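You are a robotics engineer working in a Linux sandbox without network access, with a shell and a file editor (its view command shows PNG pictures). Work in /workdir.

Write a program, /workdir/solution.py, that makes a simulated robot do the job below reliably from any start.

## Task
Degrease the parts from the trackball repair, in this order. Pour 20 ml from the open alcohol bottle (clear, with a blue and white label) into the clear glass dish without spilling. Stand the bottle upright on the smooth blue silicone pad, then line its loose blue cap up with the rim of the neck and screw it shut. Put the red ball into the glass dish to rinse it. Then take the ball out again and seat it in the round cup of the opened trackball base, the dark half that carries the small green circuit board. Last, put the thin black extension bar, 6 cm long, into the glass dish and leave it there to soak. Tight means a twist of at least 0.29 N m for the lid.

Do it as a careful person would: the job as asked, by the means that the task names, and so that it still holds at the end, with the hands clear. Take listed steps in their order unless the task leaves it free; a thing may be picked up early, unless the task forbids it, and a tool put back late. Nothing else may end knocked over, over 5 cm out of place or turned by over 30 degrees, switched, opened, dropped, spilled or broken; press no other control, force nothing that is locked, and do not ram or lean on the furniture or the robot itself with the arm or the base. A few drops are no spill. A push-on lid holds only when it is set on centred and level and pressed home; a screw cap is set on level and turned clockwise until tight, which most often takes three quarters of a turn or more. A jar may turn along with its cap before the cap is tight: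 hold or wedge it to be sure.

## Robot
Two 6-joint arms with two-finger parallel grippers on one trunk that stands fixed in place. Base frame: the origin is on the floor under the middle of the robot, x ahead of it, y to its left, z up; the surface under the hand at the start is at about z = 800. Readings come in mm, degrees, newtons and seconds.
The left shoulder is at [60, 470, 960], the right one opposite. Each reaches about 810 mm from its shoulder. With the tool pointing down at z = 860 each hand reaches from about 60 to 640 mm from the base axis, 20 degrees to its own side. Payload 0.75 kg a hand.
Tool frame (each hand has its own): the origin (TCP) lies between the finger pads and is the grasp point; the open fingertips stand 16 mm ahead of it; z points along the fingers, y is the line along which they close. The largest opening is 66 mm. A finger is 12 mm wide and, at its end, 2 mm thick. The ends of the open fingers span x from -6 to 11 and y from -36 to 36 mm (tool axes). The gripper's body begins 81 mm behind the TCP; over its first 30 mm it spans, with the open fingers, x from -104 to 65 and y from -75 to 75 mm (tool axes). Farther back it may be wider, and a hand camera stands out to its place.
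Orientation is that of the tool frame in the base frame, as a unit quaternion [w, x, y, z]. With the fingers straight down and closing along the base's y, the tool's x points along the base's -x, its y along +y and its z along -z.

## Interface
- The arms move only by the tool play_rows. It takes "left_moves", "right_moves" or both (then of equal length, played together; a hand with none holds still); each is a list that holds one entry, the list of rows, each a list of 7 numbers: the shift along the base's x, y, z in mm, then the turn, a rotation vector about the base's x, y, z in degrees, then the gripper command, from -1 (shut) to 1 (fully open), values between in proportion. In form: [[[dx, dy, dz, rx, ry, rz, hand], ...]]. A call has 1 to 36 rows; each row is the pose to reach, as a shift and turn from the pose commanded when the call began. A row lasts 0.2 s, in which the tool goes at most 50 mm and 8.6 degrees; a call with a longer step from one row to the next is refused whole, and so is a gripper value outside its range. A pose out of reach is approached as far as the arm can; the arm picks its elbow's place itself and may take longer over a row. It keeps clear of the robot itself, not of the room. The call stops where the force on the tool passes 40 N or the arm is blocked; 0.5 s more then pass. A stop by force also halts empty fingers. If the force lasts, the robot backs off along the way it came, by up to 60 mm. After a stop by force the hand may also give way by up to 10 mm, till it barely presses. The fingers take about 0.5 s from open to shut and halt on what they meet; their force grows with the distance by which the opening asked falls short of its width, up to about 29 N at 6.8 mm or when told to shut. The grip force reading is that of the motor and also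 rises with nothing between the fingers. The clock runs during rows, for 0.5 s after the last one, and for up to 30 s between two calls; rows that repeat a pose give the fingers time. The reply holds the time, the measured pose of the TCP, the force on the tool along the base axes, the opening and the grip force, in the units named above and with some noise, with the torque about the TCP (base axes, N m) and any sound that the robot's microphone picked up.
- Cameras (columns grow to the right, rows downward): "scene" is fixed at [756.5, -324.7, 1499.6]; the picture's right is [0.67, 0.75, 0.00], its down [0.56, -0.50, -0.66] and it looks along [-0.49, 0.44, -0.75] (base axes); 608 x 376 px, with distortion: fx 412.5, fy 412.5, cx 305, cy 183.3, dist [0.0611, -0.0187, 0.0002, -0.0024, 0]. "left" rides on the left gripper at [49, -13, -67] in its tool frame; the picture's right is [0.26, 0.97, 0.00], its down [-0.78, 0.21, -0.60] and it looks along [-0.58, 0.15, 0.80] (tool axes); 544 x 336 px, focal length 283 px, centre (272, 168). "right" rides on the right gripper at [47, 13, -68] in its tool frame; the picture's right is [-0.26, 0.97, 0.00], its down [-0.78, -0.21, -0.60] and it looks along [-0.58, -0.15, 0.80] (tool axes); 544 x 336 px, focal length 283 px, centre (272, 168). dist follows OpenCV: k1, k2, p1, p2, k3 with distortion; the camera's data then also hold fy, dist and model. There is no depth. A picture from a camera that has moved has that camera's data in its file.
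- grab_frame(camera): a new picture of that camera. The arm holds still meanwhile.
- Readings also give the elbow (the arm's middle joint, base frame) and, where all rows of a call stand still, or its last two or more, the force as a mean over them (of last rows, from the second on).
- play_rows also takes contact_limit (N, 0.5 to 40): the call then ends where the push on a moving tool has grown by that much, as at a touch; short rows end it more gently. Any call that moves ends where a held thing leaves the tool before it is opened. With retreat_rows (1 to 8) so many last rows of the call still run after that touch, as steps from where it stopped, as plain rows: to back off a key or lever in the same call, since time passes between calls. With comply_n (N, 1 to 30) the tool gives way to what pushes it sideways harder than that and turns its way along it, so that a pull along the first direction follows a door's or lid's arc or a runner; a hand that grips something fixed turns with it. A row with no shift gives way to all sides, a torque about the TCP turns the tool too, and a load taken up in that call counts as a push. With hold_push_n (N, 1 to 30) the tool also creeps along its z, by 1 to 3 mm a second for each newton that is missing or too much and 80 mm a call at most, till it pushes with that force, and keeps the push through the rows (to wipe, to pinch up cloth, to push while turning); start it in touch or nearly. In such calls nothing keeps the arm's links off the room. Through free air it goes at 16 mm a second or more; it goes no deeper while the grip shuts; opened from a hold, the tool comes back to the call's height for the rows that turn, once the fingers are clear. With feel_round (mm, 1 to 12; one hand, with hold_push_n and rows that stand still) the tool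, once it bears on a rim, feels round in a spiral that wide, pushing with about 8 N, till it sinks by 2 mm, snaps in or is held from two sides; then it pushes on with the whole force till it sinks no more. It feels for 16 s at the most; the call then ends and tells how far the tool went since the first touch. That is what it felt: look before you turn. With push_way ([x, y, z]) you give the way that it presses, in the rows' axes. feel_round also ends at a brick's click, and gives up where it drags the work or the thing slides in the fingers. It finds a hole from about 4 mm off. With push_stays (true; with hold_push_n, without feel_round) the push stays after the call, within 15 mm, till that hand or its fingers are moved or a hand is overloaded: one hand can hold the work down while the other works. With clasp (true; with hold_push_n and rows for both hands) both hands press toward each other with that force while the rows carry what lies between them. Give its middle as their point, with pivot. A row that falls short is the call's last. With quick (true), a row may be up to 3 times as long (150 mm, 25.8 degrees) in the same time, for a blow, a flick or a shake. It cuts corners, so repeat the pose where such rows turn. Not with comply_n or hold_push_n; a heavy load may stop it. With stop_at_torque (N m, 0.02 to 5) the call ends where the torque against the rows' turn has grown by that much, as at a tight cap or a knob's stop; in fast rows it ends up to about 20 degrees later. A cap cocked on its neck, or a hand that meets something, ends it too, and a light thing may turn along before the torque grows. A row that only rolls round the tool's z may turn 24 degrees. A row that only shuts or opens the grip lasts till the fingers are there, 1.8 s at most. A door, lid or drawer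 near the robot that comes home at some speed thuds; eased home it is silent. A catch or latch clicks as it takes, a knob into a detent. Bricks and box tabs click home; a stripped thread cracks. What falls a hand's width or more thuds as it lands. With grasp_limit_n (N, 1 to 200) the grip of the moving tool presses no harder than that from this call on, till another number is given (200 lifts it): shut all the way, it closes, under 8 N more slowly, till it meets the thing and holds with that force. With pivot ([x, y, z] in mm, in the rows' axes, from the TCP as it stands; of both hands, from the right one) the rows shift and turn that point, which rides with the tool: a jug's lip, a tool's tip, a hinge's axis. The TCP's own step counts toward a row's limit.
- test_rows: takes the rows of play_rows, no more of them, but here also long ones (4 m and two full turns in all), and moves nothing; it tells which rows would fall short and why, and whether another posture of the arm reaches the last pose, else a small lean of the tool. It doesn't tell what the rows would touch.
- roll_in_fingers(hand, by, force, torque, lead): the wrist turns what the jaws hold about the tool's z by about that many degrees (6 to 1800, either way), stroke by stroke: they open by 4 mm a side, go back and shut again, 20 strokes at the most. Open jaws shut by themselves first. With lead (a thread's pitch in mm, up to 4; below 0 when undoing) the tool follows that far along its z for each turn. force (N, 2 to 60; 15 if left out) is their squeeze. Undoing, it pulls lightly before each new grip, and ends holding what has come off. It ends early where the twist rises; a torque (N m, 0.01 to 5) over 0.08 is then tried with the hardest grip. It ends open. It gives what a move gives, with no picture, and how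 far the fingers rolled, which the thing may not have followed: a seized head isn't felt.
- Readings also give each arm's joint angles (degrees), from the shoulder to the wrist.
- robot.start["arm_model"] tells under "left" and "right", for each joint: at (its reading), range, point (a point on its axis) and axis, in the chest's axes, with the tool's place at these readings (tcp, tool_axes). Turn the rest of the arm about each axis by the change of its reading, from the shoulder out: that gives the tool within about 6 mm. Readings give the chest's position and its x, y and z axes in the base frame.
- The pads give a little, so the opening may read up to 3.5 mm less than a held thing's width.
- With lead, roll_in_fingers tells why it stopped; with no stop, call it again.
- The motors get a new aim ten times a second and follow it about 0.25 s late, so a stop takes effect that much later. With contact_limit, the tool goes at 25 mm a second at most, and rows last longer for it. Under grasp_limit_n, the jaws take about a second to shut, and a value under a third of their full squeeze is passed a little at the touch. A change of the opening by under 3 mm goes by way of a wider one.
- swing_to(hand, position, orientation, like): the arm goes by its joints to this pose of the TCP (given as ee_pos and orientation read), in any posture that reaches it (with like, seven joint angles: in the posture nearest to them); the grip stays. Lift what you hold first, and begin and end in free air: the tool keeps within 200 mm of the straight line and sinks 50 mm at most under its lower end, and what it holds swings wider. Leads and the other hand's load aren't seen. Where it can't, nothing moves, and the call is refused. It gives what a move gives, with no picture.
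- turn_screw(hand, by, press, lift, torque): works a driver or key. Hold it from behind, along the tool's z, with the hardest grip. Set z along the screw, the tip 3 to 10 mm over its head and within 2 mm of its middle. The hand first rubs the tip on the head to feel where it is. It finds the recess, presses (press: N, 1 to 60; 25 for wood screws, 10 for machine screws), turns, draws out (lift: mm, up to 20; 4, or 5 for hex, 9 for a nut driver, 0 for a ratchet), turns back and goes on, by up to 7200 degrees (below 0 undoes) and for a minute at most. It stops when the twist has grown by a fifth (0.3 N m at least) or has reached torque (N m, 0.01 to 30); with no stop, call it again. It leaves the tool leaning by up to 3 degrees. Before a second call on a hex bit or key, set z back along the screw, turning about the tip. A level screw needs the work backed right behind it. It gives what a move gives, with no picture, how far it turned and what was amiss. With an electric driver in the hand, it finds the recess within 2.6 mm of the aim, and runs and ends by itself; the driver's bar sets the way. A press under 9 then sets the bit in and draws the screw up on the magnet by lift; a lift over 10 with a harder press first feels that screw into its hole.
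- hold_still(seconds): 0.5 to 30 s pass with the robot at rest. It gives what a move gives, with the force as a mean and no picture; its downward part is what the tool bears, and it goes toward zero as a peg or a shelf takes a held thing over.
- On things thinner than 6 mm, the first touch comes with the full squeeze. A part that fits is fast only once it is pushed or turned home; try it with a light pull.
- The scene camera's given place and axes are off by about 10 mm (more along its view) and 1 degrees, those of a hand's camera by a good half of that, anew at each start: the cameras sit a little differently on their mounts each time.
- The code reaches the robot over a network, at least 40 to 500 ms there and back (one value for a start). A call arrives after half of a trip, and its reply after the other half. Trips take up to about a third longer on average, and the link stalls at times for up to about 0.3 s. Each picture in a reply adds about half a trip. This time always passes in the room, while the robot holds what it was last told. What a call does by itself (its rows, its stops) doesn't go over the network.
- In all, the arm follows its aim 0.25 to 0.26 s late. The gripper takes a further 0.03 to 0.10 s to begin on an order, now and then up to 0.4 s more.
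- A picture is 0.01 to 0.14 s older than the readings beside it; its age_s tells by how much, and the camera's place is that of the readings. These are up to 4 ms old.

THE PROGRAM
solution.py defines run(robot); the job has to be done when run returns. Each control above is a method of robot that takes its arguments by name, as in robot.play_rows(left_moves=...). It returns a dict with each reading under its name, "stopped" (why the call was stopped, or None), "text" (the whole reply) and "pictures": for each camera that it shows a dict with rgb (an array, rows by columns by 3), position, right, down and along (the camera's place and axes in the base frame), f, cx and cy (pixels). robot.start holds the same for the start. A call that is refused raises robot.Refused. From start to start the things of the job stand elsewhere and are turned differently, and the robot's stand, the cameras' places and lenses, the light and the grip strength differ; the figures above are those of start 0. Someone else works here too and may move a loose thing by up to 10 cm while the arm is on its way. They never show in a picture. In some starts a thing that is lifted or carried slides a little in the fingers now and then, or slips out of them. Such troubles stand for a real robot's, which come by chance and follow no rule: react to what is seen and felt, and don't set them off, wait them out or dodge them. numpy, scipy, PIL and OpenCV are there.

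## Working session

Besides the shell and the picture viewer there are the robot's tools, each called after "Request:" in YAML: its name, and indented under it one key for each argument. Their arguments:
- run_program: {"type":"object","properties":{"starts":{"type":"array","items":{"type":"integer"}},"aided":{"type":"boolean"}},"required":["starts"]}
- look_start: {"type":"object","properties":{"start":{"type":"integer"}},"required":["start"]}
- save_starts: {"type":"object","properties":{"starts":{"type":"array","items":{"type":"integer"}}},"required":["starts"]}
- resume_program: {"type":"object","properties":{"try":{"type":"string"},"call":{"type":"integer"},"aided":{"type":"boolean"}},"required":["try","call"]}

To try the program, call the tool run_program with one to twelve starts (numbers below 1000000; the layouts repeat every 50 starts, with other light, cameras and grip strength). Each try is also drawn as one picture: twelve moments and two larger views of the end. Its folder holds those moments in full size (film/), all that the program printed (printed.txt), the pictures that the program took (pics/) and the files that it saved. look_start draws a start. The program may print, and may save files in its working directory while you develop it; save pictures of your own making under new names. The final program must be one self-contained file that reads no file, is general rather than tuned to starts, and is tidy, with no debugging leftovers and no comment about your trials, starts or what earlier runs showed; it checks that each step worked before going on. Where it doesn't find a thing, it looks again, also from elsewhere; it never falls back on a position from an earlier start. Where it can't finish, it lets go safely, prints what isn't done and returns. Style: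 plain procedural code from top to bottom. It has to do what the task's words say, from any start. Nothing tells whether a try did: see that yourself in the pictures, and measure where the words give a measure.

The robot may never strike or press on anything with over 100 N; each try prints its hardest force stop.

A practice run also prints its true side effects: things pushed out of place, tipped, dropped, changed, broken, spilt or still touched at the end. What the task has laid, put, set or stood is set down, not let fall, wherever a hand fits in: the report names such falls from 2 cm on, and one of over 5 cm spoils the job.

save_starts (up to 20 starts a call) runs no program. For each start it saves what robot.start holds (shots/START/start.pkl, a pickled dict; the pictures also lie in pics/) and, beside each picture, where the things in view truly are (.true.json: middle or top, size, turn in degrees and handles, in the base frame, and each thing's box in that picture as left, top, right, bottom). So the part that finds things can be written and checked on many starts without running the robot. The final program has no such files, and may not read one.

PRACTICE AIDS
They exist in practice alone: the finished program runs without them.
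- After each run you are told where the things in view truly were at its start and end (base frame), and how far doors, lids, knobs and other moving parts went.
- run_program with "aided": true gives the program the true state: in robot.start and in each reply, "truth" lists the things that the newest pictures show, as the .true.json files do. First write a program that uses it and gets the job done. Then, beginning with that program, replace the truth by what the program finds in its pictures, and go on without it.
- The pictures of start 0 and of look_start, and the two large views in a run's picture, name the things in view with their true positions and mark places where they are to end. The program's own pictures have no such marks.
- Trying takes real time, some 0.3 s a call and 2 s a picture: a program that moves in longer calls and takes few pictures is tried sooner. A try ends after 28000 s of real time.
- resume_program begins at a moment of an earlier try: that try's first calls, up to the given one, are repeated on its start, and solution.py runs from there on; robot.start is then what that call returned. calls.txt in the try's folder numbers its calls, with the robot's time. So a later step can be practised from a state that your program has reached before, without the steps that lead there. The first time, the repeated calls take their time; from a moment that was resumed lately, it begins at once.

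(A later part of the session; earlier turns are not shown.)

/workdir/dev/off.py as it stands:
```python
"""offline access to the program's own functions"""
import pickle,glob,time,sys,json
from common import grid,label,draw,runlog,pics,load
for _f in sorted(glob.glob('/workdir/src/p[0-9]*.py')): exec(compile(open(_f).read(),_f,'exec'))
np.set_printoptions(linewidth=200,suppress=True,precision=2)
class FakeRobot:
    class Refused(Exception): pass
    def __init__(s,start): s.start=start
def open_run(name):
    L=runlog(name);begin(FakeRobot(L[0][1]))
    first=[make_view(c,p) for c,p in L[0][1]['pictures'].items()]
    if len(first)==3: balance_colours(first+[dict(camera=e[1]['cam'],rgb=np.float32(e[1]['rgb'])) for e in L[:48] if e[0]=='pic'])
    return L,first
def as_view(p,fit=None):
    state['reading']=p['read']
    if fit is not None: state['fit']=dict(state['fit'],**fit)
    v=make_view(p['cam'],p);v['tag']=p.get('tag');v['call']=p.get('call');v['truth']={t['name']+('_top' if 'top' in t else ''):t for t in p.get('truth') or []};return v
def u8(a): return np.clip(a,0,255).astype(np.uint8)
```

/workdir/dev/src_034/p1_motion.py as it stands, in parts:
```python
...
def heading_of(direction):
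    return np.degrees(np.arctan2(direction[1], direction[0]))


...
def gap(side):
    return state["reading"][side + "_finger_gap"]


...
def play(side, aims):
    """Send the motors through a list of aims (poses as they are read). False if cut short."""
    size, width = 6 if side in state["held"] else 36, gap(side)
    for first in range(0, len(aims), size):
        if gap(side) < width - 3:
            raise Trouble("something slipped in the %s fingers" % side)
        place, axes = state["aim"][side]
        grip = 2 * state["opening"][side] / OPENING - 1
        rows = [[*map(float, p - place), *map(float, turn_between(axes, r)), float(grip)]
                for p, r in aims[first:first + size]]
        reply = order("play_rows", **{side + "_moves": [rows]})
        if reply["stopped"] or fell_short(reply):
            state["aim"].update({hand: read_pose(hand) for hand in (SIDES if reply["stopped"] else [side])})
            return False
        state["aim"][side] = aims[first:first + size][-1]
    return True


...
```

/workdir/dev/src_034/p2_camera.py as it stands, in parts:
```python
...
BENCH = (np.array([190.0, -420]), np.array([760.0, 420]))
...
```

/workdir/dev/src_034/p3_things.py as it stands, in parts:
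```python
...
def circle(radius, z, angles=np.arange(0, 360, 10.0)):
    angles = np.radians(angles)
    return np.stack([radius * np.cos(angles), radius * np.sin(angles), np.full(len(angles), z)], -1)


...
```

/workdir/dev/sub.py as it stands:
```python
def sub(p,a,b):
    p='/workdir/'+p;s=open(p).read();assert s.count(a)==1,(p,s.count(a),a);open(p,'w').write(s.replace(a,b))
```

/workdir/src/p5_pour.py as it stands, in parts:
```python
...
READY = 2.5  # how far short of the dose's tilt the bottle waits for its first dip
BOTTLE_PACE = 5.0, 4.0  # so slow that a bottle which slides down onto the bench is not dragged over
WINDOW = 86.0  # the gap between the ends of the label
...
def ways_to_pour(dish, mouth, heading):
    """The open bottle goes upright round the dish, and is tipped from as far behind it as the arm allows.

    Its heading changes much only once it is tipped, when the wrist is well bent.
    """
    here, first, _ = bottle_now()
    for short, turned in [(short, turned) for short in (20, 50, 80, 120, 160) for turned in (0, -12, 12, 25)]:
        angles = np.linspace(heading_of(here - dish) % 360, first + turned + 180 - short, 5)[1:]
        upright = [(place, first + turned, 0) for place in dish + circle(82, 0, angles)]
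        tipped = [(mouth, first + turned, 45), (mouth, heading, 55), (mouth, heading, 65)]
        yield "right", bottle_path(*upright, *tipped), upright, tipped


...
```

```bash
cd /workdir && cat src/p6_cap.py src/p7_parts.py
```

```text
# ---------------------------------------------------------------- the cap

CAP_DEPTH = 12.0  # how far the cap's middle is held ahead of the grasp point
CAP_SEAT = BOTTLE_HEIGHT - 10  # where its rim rests on the thread
THREAD_PITCH = 3.0
TIGHT = 0.29


def take_cap():
    locate("cap", "left")
    point = grip_point("cap")
    turns = [facing(bearing("left", point) + swing, lean)
             for lean in (8, 15, 22, 30, 38) for swing in (0, 30, -30, 70, -70)]
    poses = [(point - CAP_DEPTH * axes[:, 2], axes) for axes in turns]
    _, (_, pose) = choose((("left", [approach(*pose), pose]) for pose in poses), GRIP_OPENING["cap"], ["cap"], 12)
    grasp("left", "cap", *pose)
    lift("left", 15)
    check_hold("left")


def steady_bottle():
    """Hold the standing bottle with nearly level fingers, which leaves room for the other hand above."""
    foot = place_of("bottle")
    turns = [facing(bearing("right", foot) + swing, 85) for swing in (25, 32, 18, 40, -25, -35, 50)]
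    poses = [(foot + 67 * UP + 3 * axes[:, 2], axes) for axes in turns]
    _, (_, pose) = choose((("right", [approach(*pose), pose]) for pose in poses), but=["bottle", "cap"])
    grasp("right", "bottle", *pose)


def cap_over_neck(height):
    """The left hand's pose that holds the cap level on the bottle's axis, its rim at a height over the foot."""
    foot, axes = held_pose("right")
    relative = state["held"]["left"]["pose"][1]
    tool_axes = about_z(bearing("left", foot) + 15 - heading_of(np.cross(relative[1], UP))) @ relative.T
    return holding_at("left", foot + (height + MIDDLE["cap"]) * axes[:, 2], tool_axes)


def line_up():
    """See in one picture where the cap sits in the fingers and where the neck is below it."""
    check_hold("left")
    view = look("left")
    fingers = robot_parts(view, ["left"])
    (rim, axes), _, _ = fit_pose(mask_view(view, fingers), "cap", held_pose("left"), [3, 3, 3, 1, 5, 0],
                                 tool_pose("left")[1])
    note_hold("left", (rim, axes))
    mask_view(view, fingers + [rim + CAP @ axes.T], 9)
    pose, support, _ = best_fit(view, "neck", (held_pose("right")[0], np.eye(3)), circle(5, 0)[::6],
                                [3, 3, 0, 0, 0, 0], np.eye(3), (4, 2, 1, 1))
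    if support < 0.25:
        raise Trouble("the neck cannot be seen under the cap")
    note_hold("right", pose)


def set_cap_on():
    """Line the held cap up with the rim of the neck and lower it, circling if it rests on the rim."""
    travel("left", *cap_over_neck(BOTTLE_HEIGHT + 24), speed=20)
    for _ in range(4):
        move("left", [cap_over_neck(BOTTLE_HEIGHT + 16)], 6)
        line_up()
        for height in (11, 7, 3):
            move("left", [cap_over_neck(BOTTLE_HEIGHT + height)], 3)
        for radius in (0, 1.7, 3):
            place, axes = cap_over_neck(BOTTLE_HEIGHT - 3.5)
            ring = circle(radius, 0, np.arange(0, 390 * bool(radius), 30))
            move("left", [(place + step, axes) for step in ring] + [cap_over_neck(BOTTLE_HEIGHT - 6)], 3, free=False)
            if (held_pose("left")[0] - held_pose("right")[0])[2] < BOTTLE_HEIGHT - 3 and grips("left", "cap"):
                move("left", [cap_over_neck(CAP_SEAT - 1.5)], 3, free=False)
            if (held_pose("left")[0] - held_pose("right")[0])[2] < BOTTLE_HEIGHT - 5.5:
                release("left")
                state["turned"] = 0
                return
        move("left", [cap_over_neck(BOTTLE_HEIGHT + 24)], 8)
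    raise Trouble("the cap does not go onto the neck")


def twist():
    return state["reading"]["left_wrist_torque"][2]


def screw_stroke(middle):
    """Take a fresh grip on the cap and turn it clockwise as far as the wrist goes. True once it is tight."""
    def hand(angle, press=0.0):
        sunk = THREAD_PITCH * min(state.setdefault("turned", 0), 300) / 360
        return middle + (CAP_DEPTH - sunk - press) * UP, facing(bearing("left", middle) + 148 - angle)

    move("left", [(hand(0)[0], about_z(angle) @ facing(bearing("left", middle))) for angle in
                  np.linspace(-read_joints("left")[5], 158, 8)], 10, 8)
    settle("left", *hand(-8), 1.0)
    move("left", [hand(0)])
    idle = twist()
    set_opening("left", 0)
    if not grips("left", "cap"):
        raise Trouble("the cap is not on the neck")
    angle, firm = 0, 0
    while angle < 305 and twist() - idle < 1.65 * TIGHT and firm < 4:
        step = 3 if twist() - idle > 0.3 * TIGHT else 10
        angle += step
        state["turned"] += step
        move("left", [hand(angle, 2.5)], 10, 8, free=False)
        firm = firm + 1 if twist() - idle > 1.2 * TIGHT else 0
    tight = twist() - idle > 1.2 * TIGHT
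    move("left", [hand(angle - 1)], free=False)
    set_opening("left", GRIP_OPENING["cap"])
    return tight


def cap_on_bottle():
    """The cap's height over the bottle's foot and its tilt, if it is seen on the neck."""
    foot = locate("bottle")
    turns = [facing(bearing("right", foot) + swing, lean) for swing in (0, 20, -20) for lean in (25, 35)]
    side, (pose,) = choose(("right", [aiming("right", foot + 90 * UP, axes, 175)]) for axes in turns)
    park("left")
    travel(side, *pose)
    view = look(side)
    confirm(view, "bottle")
    foot = place_of("bottle")
    if np.median(tint(sample(view["rgb"], project(view, foot + circle(7, BOTTLE_HEIGHT - 1))), BLUE)) < 0.15:
        return None
    (rim, axes), _, _ = fit_pose(view, "cap", (foot + CAP_SEAT * UP, np.eye(3)), [0.5, 0.5, 3, 4, 4, 0])
    return rim[2] - foot[2], np.degrees(np.arccos(min(axes[2, 2], 1)))


def screw_cap():
    if cap_on_bottle() is None:
        take_cap()
        waiting = place_of("bottle") + 130 * unit(at_height(SHOULDER["left"] - place_of("bottle"), 0))
        travel("left", at_height(waiting, TRAVEL_HEIGHT), tool_pose("left")[1], speed=20)
    steady_bottle()
    if "left" in state["held"]:
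        set_cap_on()
    foot, axes = held_pose("right")
    middle = foot + (CAP_SEAT + MIDDLE["cap"]) * axes[:, 2]
    if apart(tool_pose("left")[0], middle) > 30:
        set_opening("left", GRIP_OPENING["cap"])
        travel("left", middle + 40 * UP, facing(bearing("left", middle)))
    if not any(screw_stroke(middle) for _ in range(3)):
        raise Trouble("the cap does not tighten")
    state["things"].pop("cap", None)
    park("left")
    release("right")
    draw_back("right")
    seat = cap_on_bottle()
    if seat is None or seat[0] > CAP_SEAT + 1.5 or seat[1] > 7:
        raise Trouble("the cap does not sit square on the neck")


# ---------------------------------------------------------------- the ball and the bar

BALL_DEPTH = 10.0  # how far the ball's middle is held ahead of the grasp point
MEETING = np.array([280, 0, TABLE + 75])  # where one hand passes the ball to the other


def tip_drop(axes, ahead):
    """How far the fingertips reach below a point that lies so far ahead of the grasp point."""
    return (16 - ahead) * -axes[2, 2] + 6 * abs(axes[2, 0])


def overlook(point, axes):
    """A point from which the hand's camera sees another point past the held ball."""
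    return point + 42 * UP - 88 * at_height(axes[:, 2], 0)


def ball_plans(side, point):
    for lean in (0, 10, 20, 28, 35, 41, 46, 50, 54):
        for swing in (0, 35, -35, 70, -70):
            axes = facing(bearing(side, point) + swing, lean)
            pose = point - BALL_DEPTH * axes[:, 2], axes
            yield side, [pose, (overlook(*pose), axes), (pose[0] + 30 * UP, axes)], lean


def handiest(name, *chores):
    """A plan for each chore, all for the hand that does them most easily; None if neither can do them all.

    A chore gives a hand's plans, each with its awkwardness as the third entry.
    """
    options = [[best_plan(chore(side), GRIP_OPENING[name], [name], 14) for chore in chores]
               for side in ("right", "left")]
    options = [option for option in options if all(room > 3 for _, room in option)]
    if not options:
        return None
    return [plan for plan, _ in max(options, key=lambda option: min(room - plan[2] / 4 for plan, room in option))]


def hand_over(giver):
    """Pass the ball to the other hand, whose fingers close across those of the first."""
    taker, way = OTHER[giver], -np.sign(SHOULDER[giver][1])
    carry(giver, MEETING, facing(90 * way, 65))
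    check_hold(giver)
    axes = facing(-90 * way, 65, 90 * way)
    ball = grip_point("ball", held_pose(giver)) - BALL_RADIUS * UP, np.eye(3)
    set_opening(taker, OPENING - 12)
    travel(taker, grip_point("ball", ball) - 75 * axes[:, 2], axes)
    for distance in (40, BALL_DEPTH):
        ball, support, _ = fit_pose(look(taker), "ball", ball, [3, 3, 3, 0, 0, 0])
        if support < LEAST_SUPPORT["ball"]:
            raise Trouble("the ball cannot be seen in the other hand")
        move(taker, [(grip_point("ball", ball) - distance * axes[:, 2], axes)], 6)
    settle(taker, grip_point("ball", ball) - BALL_DEPTH * axes[:, 2], axes, 2)
    set_opening(taker, 0)
    if not grips(taker, "ball"):
        raise Trouble("the fingers missed the ball")
    state["held"][taker] = state["held"].pop(giver)
    note_hold(taker, ball)
    set_opening(giver, OPENING - 12)
    place, axes = tool_pose(giver)
    move(giver, [(place - 65 * axes[:, 2], axes)], 8)
    park(giver)


def move_ball(goal, target):
    """Take the ball to a point over a target, with one hand if one reaches both."""
    chores = [partial(ball_plans, point=point) for point in (grip_point("ball"), goal + 10 * UP)]
    plans = handiest("ball", *chores) or [plan for chore in chores for plan in handiest("ball", chore) or []]
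    if len(plans) < 2:
        raise Trouble("the ball or the %s is out of reach" % target)
    (picker, (pick, *_), _), (side, ((_, axes), *_), _) = plans
    grasp(picker, "ball", *pick)
    lift(picker, 28)
    if picker != side:
        hand_over(picker)
    carry(side, overlook(goal, axes), axes)
    goal = goal + confirm(look(side), target)
    if target == "base":
        goal = goal + (tip_drop(axes, BALL_DEPTH) + 0.5) * UP
    move(side, [holding_at(side, goal + 28 * UP, axes)], 15)
    set_down(side, goal, axes)
    release(side)
    draw_back(side)
    locate(target, side)
    locate("ball", side)


def in_dish(name):
    place, axes = state["things"][name]
    return length((place + SOLIDS[name] @ axes.T - place_of("dish"))[:, :2]).max() < DISH_RADIUS + 3


def in_cup():
    return length(place_of("ball") - place_of("base") - CUP_FLOOR * UP) < 11


def rinse_ball():
    dish = locate("dish")
    locate("ball")
    if not in_dish("ball"):
        move_ball(dish + (DISH_FLOOR + BALL_RADIUS) * UP, "dish")
    if not in_dish("ball"):
        raise Trouble("the ball is not in the dish")


def seat_ball():
    base = locate("base")
    locate("ball")
    if not in_cup():
        move_ball(base + (CUP_FLOOR + BALL_RADIUS) * UP, "base")
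    if not in_cup():
        raise Trouble("the ball is not in the cup")


def bar_plans(side):
    """Grasps across the bar. The fingers may meet it a little askew, and then turn it as they close."""
    place, bar_axes = state["things"]["bar"]
    choices = [(lean + 0.7 * abs(skew) + 0.4 * abs(roll), lean, skew, roll)
               for lean in range(0, 46, 5) for skew in (0, 9, -9, 18, -18) for roll in (0, 12, -12, 24, -24)]
    for awkwardness, lean, skew, roll in sorted(choices):
        for end in (0, 180):
            axes = facing(heading_of(bar_axes[:, 0]) + end + skew + roll, lean, roll)
            pose = place + tip_drop(axes, 13) * UP - 13 * axes[:, 2], axes
            yield side, [pose, approach(*pose), (pose[0] + 45 * UP, axes)], awkwardness


def laying_plans(side, point):
    """Poses that lay the held bar level, or else with one end first, which stands the hand more upright."""
    relative = state["held"][side]["pose"][1]
    for pitch in (0, 7, 14, 21):
        for swing in (-30, 0, -50, 30, -70, 50, 70):
            axes = about_z(bearing(side, point) + swing - heading_of(np.cross(relative[1], UP))) @ relative.T
            axes = turn(pitch * unit(np.cross(UP, axes[:, 2]) + 1e-6)) @ axes
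            pose = holding_at(side, point + 0.5 * pitch * UP, axes)
            yield side, [pose, approach(*pose), (pose[0] + 40 * UP, axes)], point + 0.5 * pitch * UP


def move_bar(goal):
    plans = handiest("bar", bar_plans, partial(ball_plans, point=goal + 25 * UP))
    if plans is None:
        raise Trouble("no hand reaches both the bar and the dish")
    side, ((place, axes), *_), _ = plans[0]
    grasp(side, "bar", place - 1.5 * UP, axes)
    along = unit(np.cross(axes[:, 1], UP))
    bar_axes = np.c_[along, axes[:, 1], np.cross(along, axes[:, 1])]
    note_hold(side, (grip_point("bar", held_pose(side)) - BAR_RADIUS * bar_axes[:, 2], bar_axes))
    lift(side, 20)
    check_hold(side)
    _, ((_, axes), *_), goal = choose(laying_plans(side, goal), GRIP_OPENING["bar"], enough=7)
    carry(side, goal + 35 * UP, axes)
    set_down(side, goal + confirm(look(side), "dish"), axes)
    release(side)
    draw_back(side)
    locate("dish", side)
    locate("bar", side)


def soak_bar():
    dish = locate("dish")
    locate("bar")
    if not in_dish("bar"):
        move_bar(dish + (DISH_FLOOR + BAR_RADIUS) * UP)
    if not in_dish("bar"):
        raise Trouble("the bar is not in the dish")


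# ---------------------------------------------------------------- the job

def would_fall(side):
    """Whether a hand still has its thing, and the thing would fall or tip over if it were let go."""
    name, pose = state["held"][side]["name"], held_pose(side)
    shift = grip_point(name, pose) - state["held"][side]["from"][0]
    unsafe = pose[1][2, 2] < 0.94 if name == "bottle" else length(shift) > 30
    return grips(side, name) and (shift[2] > 6 or unsafe)


def put_back(side):
    """Set down what a hand holds where it was taken from, unless it rests on the bench already."""
    held = state["held"][side]
    name, (point, axes) = held["name"], held["from"]
    held["going back"] = True
    if would_fall(side):
        check_hold(side)
    if would_fall(side):
        if name == "bottle":
            return stand_bottle(point - MIDDLE[name] * UP)
        carry(side, point + 30 * UP, axes)
        set_down(side, point, axes)
    release(side)
    draw_back(side)


def clear_hands():
    """Let go of everything safely and park both arms."""
    for side in SIDES:
        if side not in state["held"]:
            set_opening(side, max(state["opening"][side], gap(side) + 15))
    park("left")
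    for side in ("right", "left"):
        if side in state["held"]:
            put_back(side)
        park(side)
        set_opening(side, OPENING)


def attempt(step, tries):
    """Try a step until it works. Returns None, or what went wrong the last time."""
    for _ in range(tries):
        try:
            return step()
        except (Trouble, ValueError, state["robot"].Refused) as trouble:
            reason = str(trouble)
            print("Setback: %s." % reason)
            if step is not clear_hands and attempt(clear_hands, 3):
                break
    return reason


def run(robot):
    begin(robot)
    steps = [("look over the bench", survey),
             ("pour 20 ml into the glass dish", pour),
             ("stand the bottle on the pad", stand_on_pad),
             ("screw the cap shut", screw_cap),
             ("rinse the ball in the dish", rinse_ball),
             ("seat the ball in the trackball's cup", seat_ball),
             ("leave the bar in the dish", soak_bar),
             ("take the hands clear", clear_hands)]
    for number, (_, step) in enumerate(steps):
        reason = attempt(step, 5)
        if reason:
            print("Not done, because %s: %s." % (reason, "; ".join(what for what, _ in steps[number:])))
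            return
    print("The job is done.")
```

```bash
cd /workdir && cat dev/way.py dev/e14.py dev/hooks.py dev/mk.sh dev/s.py
```

```text
from data import *
import off
open_run('037_start335');state['fit']={c:np.zeros(15) for c in CAMERAS}
POSE={}
off.tool_pose=lambda s:POSE[s]
off.locate=lambda n,s=None:place_of(n)
def fgrasp(side,name,p,R):
    POSE[side]=(p,R);state['held'][side]={'name':name,'from':(grip_point(name),R),'going back':False};off.note_hold(side,state['things'][name])
off.grasp=fgrasp
def flift(s,h): POSE[s]=(POSE[s][0]+h*UP,POSE[s][1])
off.lift=flift;off.check_hold=lambda s:0
rng=np.random.default_rng(0)
for s in list(range(40))*(1+len(sys.argv[1:])):
    _,tr=load(s)
    state['things']={n:(foot(tr,n),np.eye(3)) for n in NAMES if NAMES[n][0] in tr};state['held']={}
    if sys.argv[1:]:
        while 1:
            d=foot(tr,'dish')+circle(rng.uniform(40,100),0,[rng.uniform(0,360)])[0]
            if apart(d,place_of('bottle'))>75 and apart(d,place_of('ball'))>85 and apart(d,place_of('cap'))>65 and d[0]<480: break
        state['things']['dish']=d,np.eye(3)
    dish=place_of('dish');b=place_of('bottle');t0=time.time()
    take_bottle(np.clip(apart(dish, SHOULDER["right"]) / 5 - 40, 57, 72))
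    sw=bottle_now()[1]-bearing('right',b)
    pl,r1=best_plan(pour_plans(dish),but=['bottle'])
    if not pl: print(s,dish,'no pour');continue
    _,_,mouth,heading=pl
    W=list(ways_to_pour(dish,mouth,heading));w,r2=best_plan(W,but=['bottle'],enough=14)
    r0=best_plan([('right',bottle_path((mouth, bottle_now()[1], 45), (mouth, heading, 55), (mouth, heading, 65)))],but=['bottle'])[1]
    k=[i for i,x in enumerate(W) if x is w]
    POSE['right']=tipping(mouth,heading,60)
    S=list(stand_plans(spot_on_pad()));w,r3=best_plan(S,but=['bottle']);k3=[i for i,x in enumerate(S) if x is w]
    if not sys.argv[1:] or min(r1,r2,r3)<10: print(s,b[:2].round(),dish[:2].round(),'sw%.0f pour%.0f(%.0f) way%s %.0f direct %.0f stand%s %.0f  %.1fs'%(sw,heading-bearing('left',dish)-90,r1,k,r2,r0,k3,r3,time.time()-t0))

# emulated slips of the bottle: the fingers open for a moment in the n-th call after a grasp
PLAN=[[(3,0,3),(6,3,3),(9,1,2)]]
_order2=order;CNT=[0,None]
def order(name,**kw):
    h=state['held'].get('right')
    if name=='play_rows' and 'right_moves' in kw and h and h['name']=='bottle':
        if CNT[1] is not h: CNT[:]=[0,h]
        CNT[0]+=1;rows=kw['right_moves'][0]
        if PLAN[0] and CNT[0]==PLAN[0][0][0] and not h['going back']:
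            _,k,m=PLAN[0].pop(0);say('  SLIP',NCALL[0],k,m,len(rows));CNT[0]=1000
            for r in rows[k:k+m]: r[6]=2*(GRIP_WIDTH['bottle']+4)/66-1
    return _order2(name,**kw)
def exp(robot):
    for s in (survey,pour):
        r=attempt(s,6)
        if r: print('FAILED',s.__name__,r)

# ======================= development hooks =======================
import pickle, time, traceback
LOG=[];OUT=open('out.txt','w')
def say(*a): print(*a,file=OUT,flush=True)
def f(v,fm='%.1f'): return '['+' '.join(fm%x for x in np.ravel(v))+']'
_order=order
import copy,os
STATES={}
def order(name,**kw):
    STATES[NCALL[0]]=pickle.dumps(({k:v for k,v in state.items() if k not in('robot','reading','views','map')},{k:v for k,v in state['reading'].items() if k not in('pictures','truth','text')},TRUTH))
    r=_order(name,**kw)
    if r.get('truth'):
        for t in r['truth']: TRUTH[t['name']+('_top' if 'top' in t else '')]=t
    NCALL[0]+=1
    if name=='grab_frame':
        cam=kw['camera'];p=dict(r['pictures'][cam]);p.update(cam=cam,tag=TAG[0],truth=r.get('truth'),call=NCALL[0],
            read={k:v for k,v in state['reading'].items() if k not in('pictures','truth','text')},fit={s:v.copy() for s,v in state['fit'].items()})
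        LOG.append(('pic',p))
    else: LOG.append((name,kw,{k:v for k,v in r.items() if k!='pictures'}))
    extra={k:v for k,v in r.items() if not (k.startswith(('left_','right_','chest')) or 'joints allow' in k or k in('stopped','text','truth','pictures','time_s','taken','stops so far'))}
    if r['stopped'] or extra: say('  !!',NCALL[0],name,r['stopped'] or '',extra)
    return r
TRUTH={};TAG=[''];NCALL=[0]
def snap(cam,tag=''):
    TAG[0]=tag;order('grab_frame',camera=cam);TAG[0]=''
def tc(n): t=TRUTH[n];return np.array(t.get('centre') or t['top'],float)
def tell(*names):
    for n in names: say('  T',NCALL[0],state['reading']['time_s'],{k:v for k,v in TRUTH.get(n,{}).items() if k not in('size','box')})
def where(side,p=None,R=None,tag=''):
    a,B=tool_pose(side);q=read_joints(side)
    say('  @',NCALL[0],tag,side,f(a),*(['err',f(a-p),f(turn_between(R,B))] if p is not None else []),'q',f(q,'%.0f'),'lag',f(joints_near(side,*state['aim'][side],q)-q,'%.2f'),'F',f(state['reading'][side+'_wrist_force']),'M',f(state['reading'][side+'_wrist_torque'],'%.2f'),'gap',gap(side))
CAL0={'left':np.array([0.57, -0.22, 0.38, -1.81, -0.92, -2.65, -1.29, 1.41, 0.75, -5.6, -2.3, -9.17, -0.08, -0.21, -0.0]),
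 'right':np.array([-1.03, -0.61, 0.71, 3.33, -1.79, 1.77, -2.62, -1.5, 2.23, 1.57, 7.61, 2.64, -0.11, -0.51, 0.03])}
_run=globals().get('run')
def run(robot):
    LOG.append(('start',robot.start))
    for t in robot.start.get('truth') or []: TRUTH[t['name']+('_top' if 'top' in t else '')]=t
    try:
        if 'exp' in globals(): begin(robot);exp(robot)
        else: _run(robot)
    except Exception: say(traceback.format_exc());print('EXCEPTION',traceback.format_exc()[-200:])
    finally: pickle.dump(LOG,open('log.pkl','wb'));pickle.dump(STATES,open('states.pkl','wb'))
def go(side,p,R,speed=35,spin=7,n=0,tag='',**kw):
    p=np.array(p,float);move(side,[(p,R)],speed,spin,**kw);where(side,p,R,tag)
    if n: settle(side,p,R,n);where(side,p,R,'  settled')
def restore(runname,call):
    st,rd,tr=pickle.loads(pickle.load(open('/workdir/runs/%s/states.pkl'%runname,'rb'))[call])
    state.update(st);TRUTH.update(tr);NCALL[0]=call
    if 'time_s' not in state['reading']: state['reading']=rd

_fit=fit_pose
NAMES={'neck':('alcohol bottle',54),'bottle':('alcohol bottle',54),'dish':('glass dish',11),'cap':('lid',8),'ball':('red trackball ball',17),'pad':('blue silicone pad_top',3),'bar':('black extension bar',3.7),'base':("trackball's ball cup_top",4)}
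def fit_pose(views,name,pose,*a,**k):
    r=_fit(views,name,pose,*a,**k);p,R=r[0];n,h=NAMES[name];c=p+h*R[:,2]
    say('  fit',NCALL[0],name,views['camera'][0],f(c),'moved',f(c-pose[0]-h*pose[1][:,2]),'tilt %.1f'%np.degrees(np.arccos(min(R[2,2],1))),'sup %.2f vis %.2f'%r[1:],*(['err',f(c-tc(n)),'T',TRUTH[n].get('tilt')] if n in TRUTH else []))
    return r
_search=search
def search(views,name,*a):
    r=_search(views,name,*a);say('  search',NCALL[0],name,len(views),' '.join('%.2f%s'%(s,f(p[0][:2],'%.0f')) for s,p in r));return r
_best=best_plan
def best_plan(*a,**k):
    r=_best(*a,**k)
    if r[1]<COMFORT: say('  room %.1f'%r[1],r[0] and r[0][0],traceback.extract_stack()[-2].name,traceback.extract_stack()[-3].name)
    return r
def _wrap(name,show=lambda r:r):
    g=globals()[name]
    def w(*a,**k):
        say('>',NCALL[0],state['reading']['time_s'],name,*[x for x in a if isinstance(x,str)]);old=TAG[0];TAG[0]=name
        try: r=g(*a,**k)
        except Trouble as t: say('  TROUBLE',NCALL[0],name,t);raise
        finally: TAG[0]=old
        o=show(r)
        if o is not None: say('<',name,o)
        return r
    globals()[name]=w
def _t(*ns): return ' '.join('%s%s/%s/%s'%(n,f(tc(NAMES[n][0]),'%.0f'),TRUTH[NAMES[n][0]].get('tilt'),TRUTH[NAMES[n][0]].get('yaw')) for n in ns if NAMES[n][0] in TRUTH)
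for _n in 'survey pour measure_fill take_bottle tip_out stand_bottle stand_on_pad screw_cap take_cap steady_bottle cap_on_bottle rinse_ball seat_ball soak_bar put_back clear_hands carry hand_over'.split(): _wrap(_n)
_df=dish_fill
def dish_fill(d):
    TAG[0]='dish_fill';r=_df(d);say('  level',NCALL[0],state['reading']['time_s'],'%.1f at %.2f'%(r,bottle_now()[2]));return r
_wrap('watch_tilt',lambda r:'%.2f kin %.2f'%(bottle_now()[2],np.degrees(np.arccos((tool_pose('right')[1]@state['held']['right']['from'][1].T)[2,2]))));_wrap('set_cap_on',lambda r:_t('cap','bottle'));_wrap('screw_stroke',lambda r:'%s %s %s %s'%(r,state['turned'],_t('cap','bottle'),f([e[2]['left_wrist_torque'][2] for e in LOG[-45:] if e[0]=='play_rows'],'%.2f')))
_grasp=grasp
def grasp(side,name,p,R):
    say('> grasp',side,name,'lean %.0f swing %.0f'%(np.degrees(np.arccos(-R[2,2])),heading_of(np.cross(R[:,1],UP))-bearing(side,p)));TAG[0]='grasp'
    try: _grasp(side,name,p,R)
    finally: where(side,p,R);say('   ',_t(name))
_release=release
def release(side):
    n=state['held'][side]['name'];where(side);a=_t(n);_release(side);say('< release',a,'->',_t(n))
#!/bin/bash
cd /workdir; cat src/p[0-9]*.py dev/hooks.py ${1:+dev/$1} > solution.py; python3 -m py_compile solution.py
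"""s.py runs... : troubles with context, pushes of things, pour"""
import sys,re,glob,pickle,numpy as np
def short(l):
    l=re.sub(r' lag \[[^]]*\]','',l);l=re.sub(r'(fit \d+ \w+ \w+) \[[^]]*\]',r'\1',l)
    for x in ('np.float64',' tilt 0.0',' vis 1.00',' T None'): l=l.replace(x,'')
    return l.strip()[:200]
for pat in sys.argv[1:]:
  for d in sorted(glob.glob('/workdir/runs/%s*'%pat),key=lambda d:int(d.split('start')[1])):
    L=open(d+'/out.txt').read().split('\n');print('==',d.split('/')[-1],' '.join(l for l in open(d+'/printed.txt').read().split('\n') if not l.startswith('Setback'))[:70],*[l[13:] for l in L if l.startswith('< watch')][-1:])
    seen={}
    for i,l in enumerate(L):
        if ('TROUBLE' in l and 'TROUBLE' not in L[i-1] and 'TROUBLE' not in L[i-3]) or '!!' in l or 'Error' in l:
            key=' '.join(l.split()[2:]);seen[key]=seen.get(key,0)+1
            if seen[key]<=1:
                ctx=[x for x in L[max(i-4,0):i] if x.split() and x.split()[0] in('fit','room','search')][-1:]
                print('  ',short(l),'<=',*map(short,ctx))
    if any(v>1 for v in seen.values()): print('   repeats',[(k[:30],v) for k,v in seen.items() if v>1])
    G=pickle.load(open(d+'/log.pkl','rb'));last={};ev=[]
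    marks=[(int(l.split()[1]),l.split()[3]) for l in L if re.match(r'> \d+ ',l)]
    for c,e in enumerate(G):
        r=e[1] if e[0] in('pic','start') else e[2]
        for t in r.get('truth') or []:
            n=t['name']
            if 'centre' not in t or n not in('glass dish','trackball base','battery tester','small white dish','blue silicone pad','trackball top shell','grey and purple screwdriver','green grid mat'): continue
            p=np.array(t['centre'])
            if n in last and np.linalg.norm(p-last[n])>2.5: ev.append('%d %s %s %s'%(c,(["-"]+[m for k,m in marks if k<c])[-1],n,(p-last[n]).astype(int)));last[n]=p
            last.setdefault(n,p)
    if ev: print('   moved:','; '.join(ev[:8]))
```

```bash
cd /workdir/dev && cat data.py | head -60; cat sub.py; ls; python3 way.py
```

```text
from off import *
NAMES={'bottle':('alcohol bottle',54),'dish':('glass dish',11),'cap':('lid',8),'ball':('red trackball ball',17),'pad':('blue silicone pad_top',3),'bar':('black extension bar',4),'base':("trackball's ball cup_top",4)}
def foot(tr,n):
    t=tr[NAMES[n][0]];return np.array(t.get('centre') or t['top'],float)-[0,0,NAMES[n][1]]
def run_views(name,keep=lambda p:True):
    L,first=open_run(name);P=[e[1] for e in L if e[0]=='pic'];fit=P[-1]['fit']
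    tr={t['name']+('_top' if 'top' in t else ''):t for t in L[0][1].get('truth') or []}
    V=[]
    for e in L[1:]:
        for t in (e[1] if e[0]=='pic' else e[2]).get('truth') or []: tr[t['name']+('_top' if 'top' in t else '')]=t
        if e[0]=='pic' and keep(e[1]): v=as_view(e[1],fit);v['truth']=dict(tr);v['read']=e[1]['read'];V.append(v)
    return V
R14=['014_start%d'%s for s in range(2,8)]
def sub(p,a,b):
    p='/workdir/'+p;s=open(p).read();assert s.count(a)==1,(p,s.count(a),a);open(p,'w').write(s.replace(a,b))
at.py
ba0.py
ba1.py
bar.py
capst.py
common.py
cp.py
data.py
det.py
dishds.py
dl.py
ds.py
dv.py
dv10.py
dv2.py
dv3.py
dv4.py
dv5.py
dv6.py
dv7.py
dv8.py
dv9.py
dw.py
dw2.py
e1.py
e10.py
e11.py
e12.py
e13.py
e14.py
e2.py
e3.py
e4.py
e5.py
e6.py
e7.py
e8.py
e9.py
ev.py
ev2.py
fm.py
fm2.py
fm3.py
fm4.py
forces.py
fr0.py
fs.py
hb.py
hb2.py
hb3.py
hooks.py
kin0.py
lay.py
lay2.py
lay3.py
lay4.py
lev.py
lev2.py
lib0.py
lib1.py
lib2.py
lv.sh
marks.py
mk.sh
moved.py
mv.py
obs.py
off.py
out.sh
pl.py
pours.py
s.py
sh.py
slip.py
slipper.py
src_034
sub.py
t.py
t2.py
t_b.py
t_bar.py
t_bar2.py
t_d.py
tr.py
tr2.py
v.sh
vol.py
way.py
wb.py
0 [317.  31.] [400. -87.] sw45 pour0(24) way[0] 14 direct 24 stand[1] 22  0.1s
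1 [378. -20.] [ 396. -123.] sw35 pour0(24) way[0] 14 direct 24 stand[0] 24  0.1s
2 [313. -44.] [ 348. -249.] sw30 pour0(24) way[0] 14 direct 24 stand[0] 24  0.1s
3 [254. 117.] [ 391. -109.] sw30 pour0(24) way[0] 14 direct 24 stand[3] 14  0.1s
4 [296. -36.] [ 376. -146.] sw25 pour0(24) way[0] 14 direct 22 stand[1] 23  0.1s
5 [309. -29.] [ 319. -145.] sw25 pour0(24) way[0] 14 direct 20 stand[1] 23  0.1s
6 [357. -22.] [ 374. -172.] sw30 pour0(24) way[0] 14 direct 24 stand[1] 23  0.1s
7 [297. -11.] [ 352. -186.] sw30 pour0(24) way[0] 14 direct 24 stand[0] 24  0.1s
8 [327. -63.] [429. -80.] sw30 pour0(24) way[0] 14 direct 24 stand[1] 23  0.1s
9 [264.  23.] [ 362. -157.] sw30 pour0(24) way[0] 14 direct 24 stand[1] 23  0.1s
10 [278.  -1.] [ 312. -120.] sw25 pour0(24) way[0] 14 direct 20 stand[1] 22  0.1s
11 [304. 108.] [ 361. -143.] sw30 pour0(24) way[0] 14 direct 24 stand[1] 23  0.1s
12 [409. -30.] [ 401. -136.] sw35 pour0(24) way[0] 14 direct 24 stand[0] 24  0.1s
13 [312. 138.] [ 381. -140.] sw30 pour0(24) way[0] 14 direct 24 stand[1] 23  0.1s
14 [291.  78.] [ 348. -110.] sw30 pour0(24) way[0] 14 direct 24 stand[1] 23  0.1s
15 [354. -75.] [440. -90.] sw30 pour0(24) way[0] 14 direct 24 stand[1] 23  0.1s
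16 [384.  23.] [ 381. -149.] sw30 pour0(24) way[0] 14 direct 24 stand[1] 23  0.1s
17 [240. -64.] [ 391. -173.] sw30 pour0(24) way[0] 14 direct 24 stand[0] 24  0.1s
18 [262.  95.] [310. -46.] sw30 pour0(24) way[0] 14 direct 24 stand[3] 10  0.1s
19 [ 350. -104.] [447. -60.] sw30 pour0(24) way[0] 14 direct 24 stand[0] 15  0.1s
20 [324. 168.] [ 388. -176.] sw30 pour0(24) way[0] 14 direct 24 stand[3] 14  0.1s
21 [276. 129.] [391. -49.] sw30 pour0(24) way[0] 14 direct 24 stand[1] 11  0.1s
22 [368.  44.] [ 326. -118.] sw30 pour0(24) way[0] 14 direct 24 stand[1] 23  0.1s
23 [ 331. -127.] [439. -66.] sw35 pour0(24) way[0] 14 direct 24 stand[0] 18  0.1s
24 [265. -38.] [ 407. -133.] sw30 pour0(24) way[0] 14 direct 24 stand[0] 24  0.1s
25 [ 335. -146.] [ 407. -271.] sw20 pour0(24) way[0] 14 direct 18 stand[0] 24  0.1s
26 [270. -32.] [ 335. -159.] sw30 pour0(24) way[0] 14 direct 24 stand[1] 23  0.1s
27 [353. -11.] [ 317. -129.] sw25 pour0(24) way[0] 14 direct 18 stand[1] 22  0.1s
28 [280.  17.] [ 377. -134.] sw30 pour0(24) way[0] 14 direct 24 stand[1] 23  0.1s
29 [279.   3.] [392. -69.] sw20 pour0(24) way[0] 14 direct 17 stand[1] 23  0.1s
30 [372.  28.] [ 370. -107.] sw30 pour0(24) way[0] 14 direct 24 stand[1] 23  0.1s
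31 [365.  29.] [418. -94.] sw-30 pour0(24) way[1] 14 direct 21 stand[1] 23  0.1s
32 [323.   5.] [ 383. -261.] sw30 pour0(24) way[0] 14 direct 24 stand[0] 24  0.1s
33 [308.  40.] [ 339. -142.] sw30 pour0(24) way[0] 14 direct 24 stand[1] 23  0.1s
34 [399. -18.] [ 347. -185.] sw30 pour0(24) way[0] 14 direct 24 stand[0] 24  0.1s
35 [328.   2.] [ 324. -120.] sw30 pour0(24) way[0] 14 direct 24 stand[1] 23  0.1s
36 [281.  18.] [341. -85.] sw25 pour0(24) way[0] 14 direct 20 stand[1] 23  0.1s
37 [267.  37.] [ 369. -148.] sw30 pour0(24) way[0] 14 direct 24 stand[3] 14  0.1s
38 [245.  67.] [ 297. -116.] sw30 pour0(24) way[0] 14 direct 24 stand[1] 20  0.1s
39 [298.  -3.] [413. -33.] sw30 pour0(24) way[0] 14 direct 24 stand[5] 5  0.1s
```

```bash
cd /workdir && grep -n "BENCH\b" src/*.py | head -3; sed -n 1,75p src/p3_things.py
```

```text
src/p2_camera.py:7:BENCH = (np.array([190.0, -420]), np.array([760.0, 420]))
src/p2_camera.py:163:    points = plane((BENCH[0] - reach * step, BENCH[1]), TABLE + 1, step)
src/p3_things.py:166:        step = 4 if name in YAWS and area is BENCH else 2


# ---------------------------------------------------------------- the things

# A colour is the least of some mixes of log red, green and blue, and counts between two bounds.
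BLUE, RED = ([[0, -1, 1], [-1, 1, 0]], 0.04, 1), ([[1, -1.5, 0.5]], 0.12, 0.5)
NOT_GREEN, LIGHT, DARK = ([[1, -1, 0]], -0.36, -0.12), ([[0.3] * 3], 0, 9), ([[-0.3] * 3], -9, 0)
BLACK = ([[8, -8, 0], [0, -0.5, 0]], -2.8, -1.6)
BOTTLE_HEIGHT, BOTTLE_RADIUS, NECK_RADIUS = 108.0, 22.2, 11.1
BAND = (56.3, 65.7)
DISH_HEIGHT, DISH_RADIUS = 21.3, 41.5
CAP_HEIGHT, CAP_RADIUS = 16.0, 14.0
BALL_RADIUS, BAR_RADIUS = 17.0, 3.7
CUP_FLOOR = 4.0


def circle(radius, z, angles=np.arange(0, 360, 10.0)):
    angles = np.radians(angles)
    return np.stack([radius * np.cos(angles), radius * np.sin(angles), np.full(len(angles), z)], -1)


def spaced(corners, count, spans=None):
    """Evenly spaced points along a chain of corners."""
    run = np.r_[0, np.cumsum(length(np.diff(corners, axis=0)) if spans is None else spans)]
    stops = (np.arange(count) + 0.5) / count * run[-1]
    return np.stack([np.interp(stops, run, part) for part in np.transpose(corners)], -1)


def outline(points, eye, count=48):
    """The outline of a convex solid as seen from eye, running anticlockwise."""
    ahead = unit(points.mean(0) - eye)
    right = unit(np.cross(ahead, [0.01, 0.02, 1]))
    seen = (points - eye) @ np.array([right, np.cross(right, ahead), ahead]).T
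    hull = cv2.convexHull((1000 * seen[:, :2] / seen[:, 2:]).astype(np.float32), returnPoints=False)[:, 0]
    loop = points[np.r_[hull, hull[0]]]
    return spaced(loop, count, length(np.cross(np.diff(loop, axis=0), ahead)))


def flanks(curve, inset, outset):
    """Points inside and outside a level curve that runs anticlockwise."""
    inward = np.cross(UP, unit(np.gradient(curve, axis=0)))
    return curve + inset * inward, curve - outset * inward


# Each thing's origin is under its middle; that of the trackball base is under its cup.
BALL = np.vstack([circle(BALL_RADIUS * np.sin(a), BALL_RADIUS * (1 - np.cos(a))) for a in np.linspace(0, np.pi, 19)])
CAP = np.vstack([circle(CAP_RADIUS, 0), circle(CAP_RADIUS, CAP_HEIGHT)])
COLLAR = np.vstack([circle(14, 91), circle(14, 92.6)])
HEEL = np.vstack([circle(18.5, 0), circle(20.8, 1.5), circle(21.7, 4), circle(21.7, 14)])
PAD = box((-60, 60), (-75, 75), (0, 3))
ROD = np.vstack([circle(2.8, -30), circle(BAR_RADIUS, -24), circle(BAR_RADIUS, 24), circle(2.8, 30)])
BAR = ROD @ about_y(90) + BAR_RADIUS * UP
BASE_EDGE = [(38, 44), (30, 49), (21, 51.5), (18, 50), (10.5, 36), (-8.5, 21.5), (-18.5, 11), (-23.5, 0.5),
             (-24, -6.5), (-22, -13), (-17.5, -20.5), (-5, -30.5), (-1.5, -35.5), (0, -44), (-2, -55), (-2, -68),
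             (0, -74), (5, -79), (10, -82), (23, -83), (33, -80), (46, -70), (60, -54)]
BASE = spaced(np.array([(x, y, 5) for x, y in BASE_EDGE]), 60)
SOLIDS = {"bottle": np.vstack([circle(BOTTLE_RADIUS if z < 80 else CAP_RADIUS, z) for z in range(0, 116, 19)]),
          "dish": circle(DISH_RADIUS, DISH_HEIGHT), "pad": PAD, "cap": CAP, "ball": BALL, "base": BASE + 5 * UP,
          "bar": BAR}
MIDDLE = {"bottle": 58.0, "dish": 10.0, "pad": 3.0, "cap": CAP_HEIGHT / 2, "ball": BALL_RADIUS, "base": 5.0,
          "bar": BAR_RADIUS, "neck": 100.0}
FOOT = {"bottle": TABLE + 1.5, "dish": TABLE, "pad": TABLE, "cap": TABLE, "ball": TABLE + 5, "base": MAT, "bar": MAT}
YAWS = {"pad": range(0, 180, 6), "base": range(0, 360, 6), "bar": range(0, 180, 5)}
# Pairs of points with more of a colour at the first than at the second.
PATTERNS = {
    "bottle": [(BLUE, circle(22, 61), circle(22, 46)), (BLUE, circle(22, 61), circle(22, 73)),
               (BLUE, circle(13, 92), circle(19, 92))],
    "dish": [(LIGHT, circle(DISH_RADIUS, DISH_HEIGHT), circle(r, DISH_HEIGHT)) for r in (36.5, 46.5)],
    "pad": [(BLUE, *flanks(outline(PAD, 1000 * UP), 6, 6))],
    "cap": [(BLUE, circle(9, 14), circle(24, 10))],
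    "ball": [(RED, circle(11, 20), circle(28, 20))],
    "base": [(NOT_GREEN, *flanks(BASE, 4, 4)), (LIGHT, circle(42, 11, np.arange(-10, 70, 5)), circle(14, 14)[:32:2])]}


def tube_sides(eye, radius, heights):
```

```bash
cd /workdir/dev && python3 - <<'E'
from sub import sub
sub('src/p5_pour.py','''    """The open bottle goes upright round the dish, and is tipped from as far behind it as the arm allows.
''','''    """The open bottle goes upright round the dish, well away from the bench's edge, and is tipped from behind it.
''')
sub('src/p5_pour.py','''    for short, turned in [(short, turned) for short in (20, 50, 80, 120, 160) for turned in (0, -12, 12, 25)]:
        angles = np.linspace(heading_of(here - dish) % 360, first + turned + 180 - short, 5)[1:]
        upright = [(place, first + turned, 0) for place in dish + circle(82, 0, angles)]
''','''    start, way = heading_of(here - dish), 1 if dish[0] > BENCH[0][0] + 160 else -1
    for short, turned in [(short, turned) for short in (20, 50, 80, 120, 360) for turned in (0, -12, 12, 25)]:
        sweep = way * max((way * (first + turned - start) + 240) % 360 - 60 - short, 0)
        upright = [(place, first + turned, 0) for place in dish + circle(82, 0, start + np.linspace(0, sweep, 5)[1:])]
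''')
sub('src/p5_pour.py','BOTTLE_PACE = 5.0, 4.0','BOTTLE_PACE = 4.0, 4.0')
sub('src/p1_motion.py','if gap(side) < width - 3:','if gap(side) < width - 2.3:')
E
cat off.py | head -20; ./mk.sh e13.py; python3 way.py | awk '{print}' | grep -v "way\[0\] 14"; python3 way.py 1 1 | head -30; cat e13.py
```

```text
"""offline access to the program's own functions"""
import pickle,glob,time,sys,json
from common import grid,label,draw,runlog,pics,load
for _f in sorted(glob.glob('/workdir/src/p[0-9]*.py')): exec(compile(open(_f).read(),_f,'exec'))
np.set_printoptions(linewidth=200,suppress=True,precision=2)
class FakeRobot:
    class Refused(Exception): pass
    def __init__(s,start): s.start=start
def open_run(name):
    L=runlog(name);begin(FakeRobot(L[0][1]))
    first=[make_view(c,p) for c,p in L[0][1]['pictures'].items()]
    if len(first)==3: balance_colours(first+[dict(camera=e[1]['cam'],rgb=np.float32(e[1]['rgb'])) for e in L[:48] if e[0]=='pic'])
    return L,first
def as_view(p,fit=None):
    state['reading']=p['read']
    if fit is not None: state['fit']=dict(state['fit'],**fit)
    v=make_view(p['cam'],p);v['tag']=p.get('tag');v['call']=p.get('call');v['truth']={t['name']+('_top' if 'top' in t else ''):t for t in p.get('truth') or []};return v
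def u8(a): return np.clip(a,0,255).astype(np.uint8)
31 [365.  29.] [418. -94.] sw-30 pour0(24) way[1] 14 direct 21 stand[1] 23  0.1s
0 [317.  31.] [390.  -9.] sw-30 pour0(24) way[0] 14 direct 20 stand[3] 7  0.1s
39 [298.  -3.] [456. -52.] sw30 pour10(20) way[0] 14 direct 24 stand[5] 5  0.1s
8 [327. -63.] [391.  -8.] sw30 pour0(24) way[0] 14 direct 24 stand[3] 6  0.1s
21 [276. 129.] [395.  11.] sw20 pour20(6) way[0] 14 direct 20 stand[5] 5  0.1s

def exp(robot):
    survey();pour()
```

```bash
cd /workdir/dev && ./mk.sh
```

```text
(no output)
```

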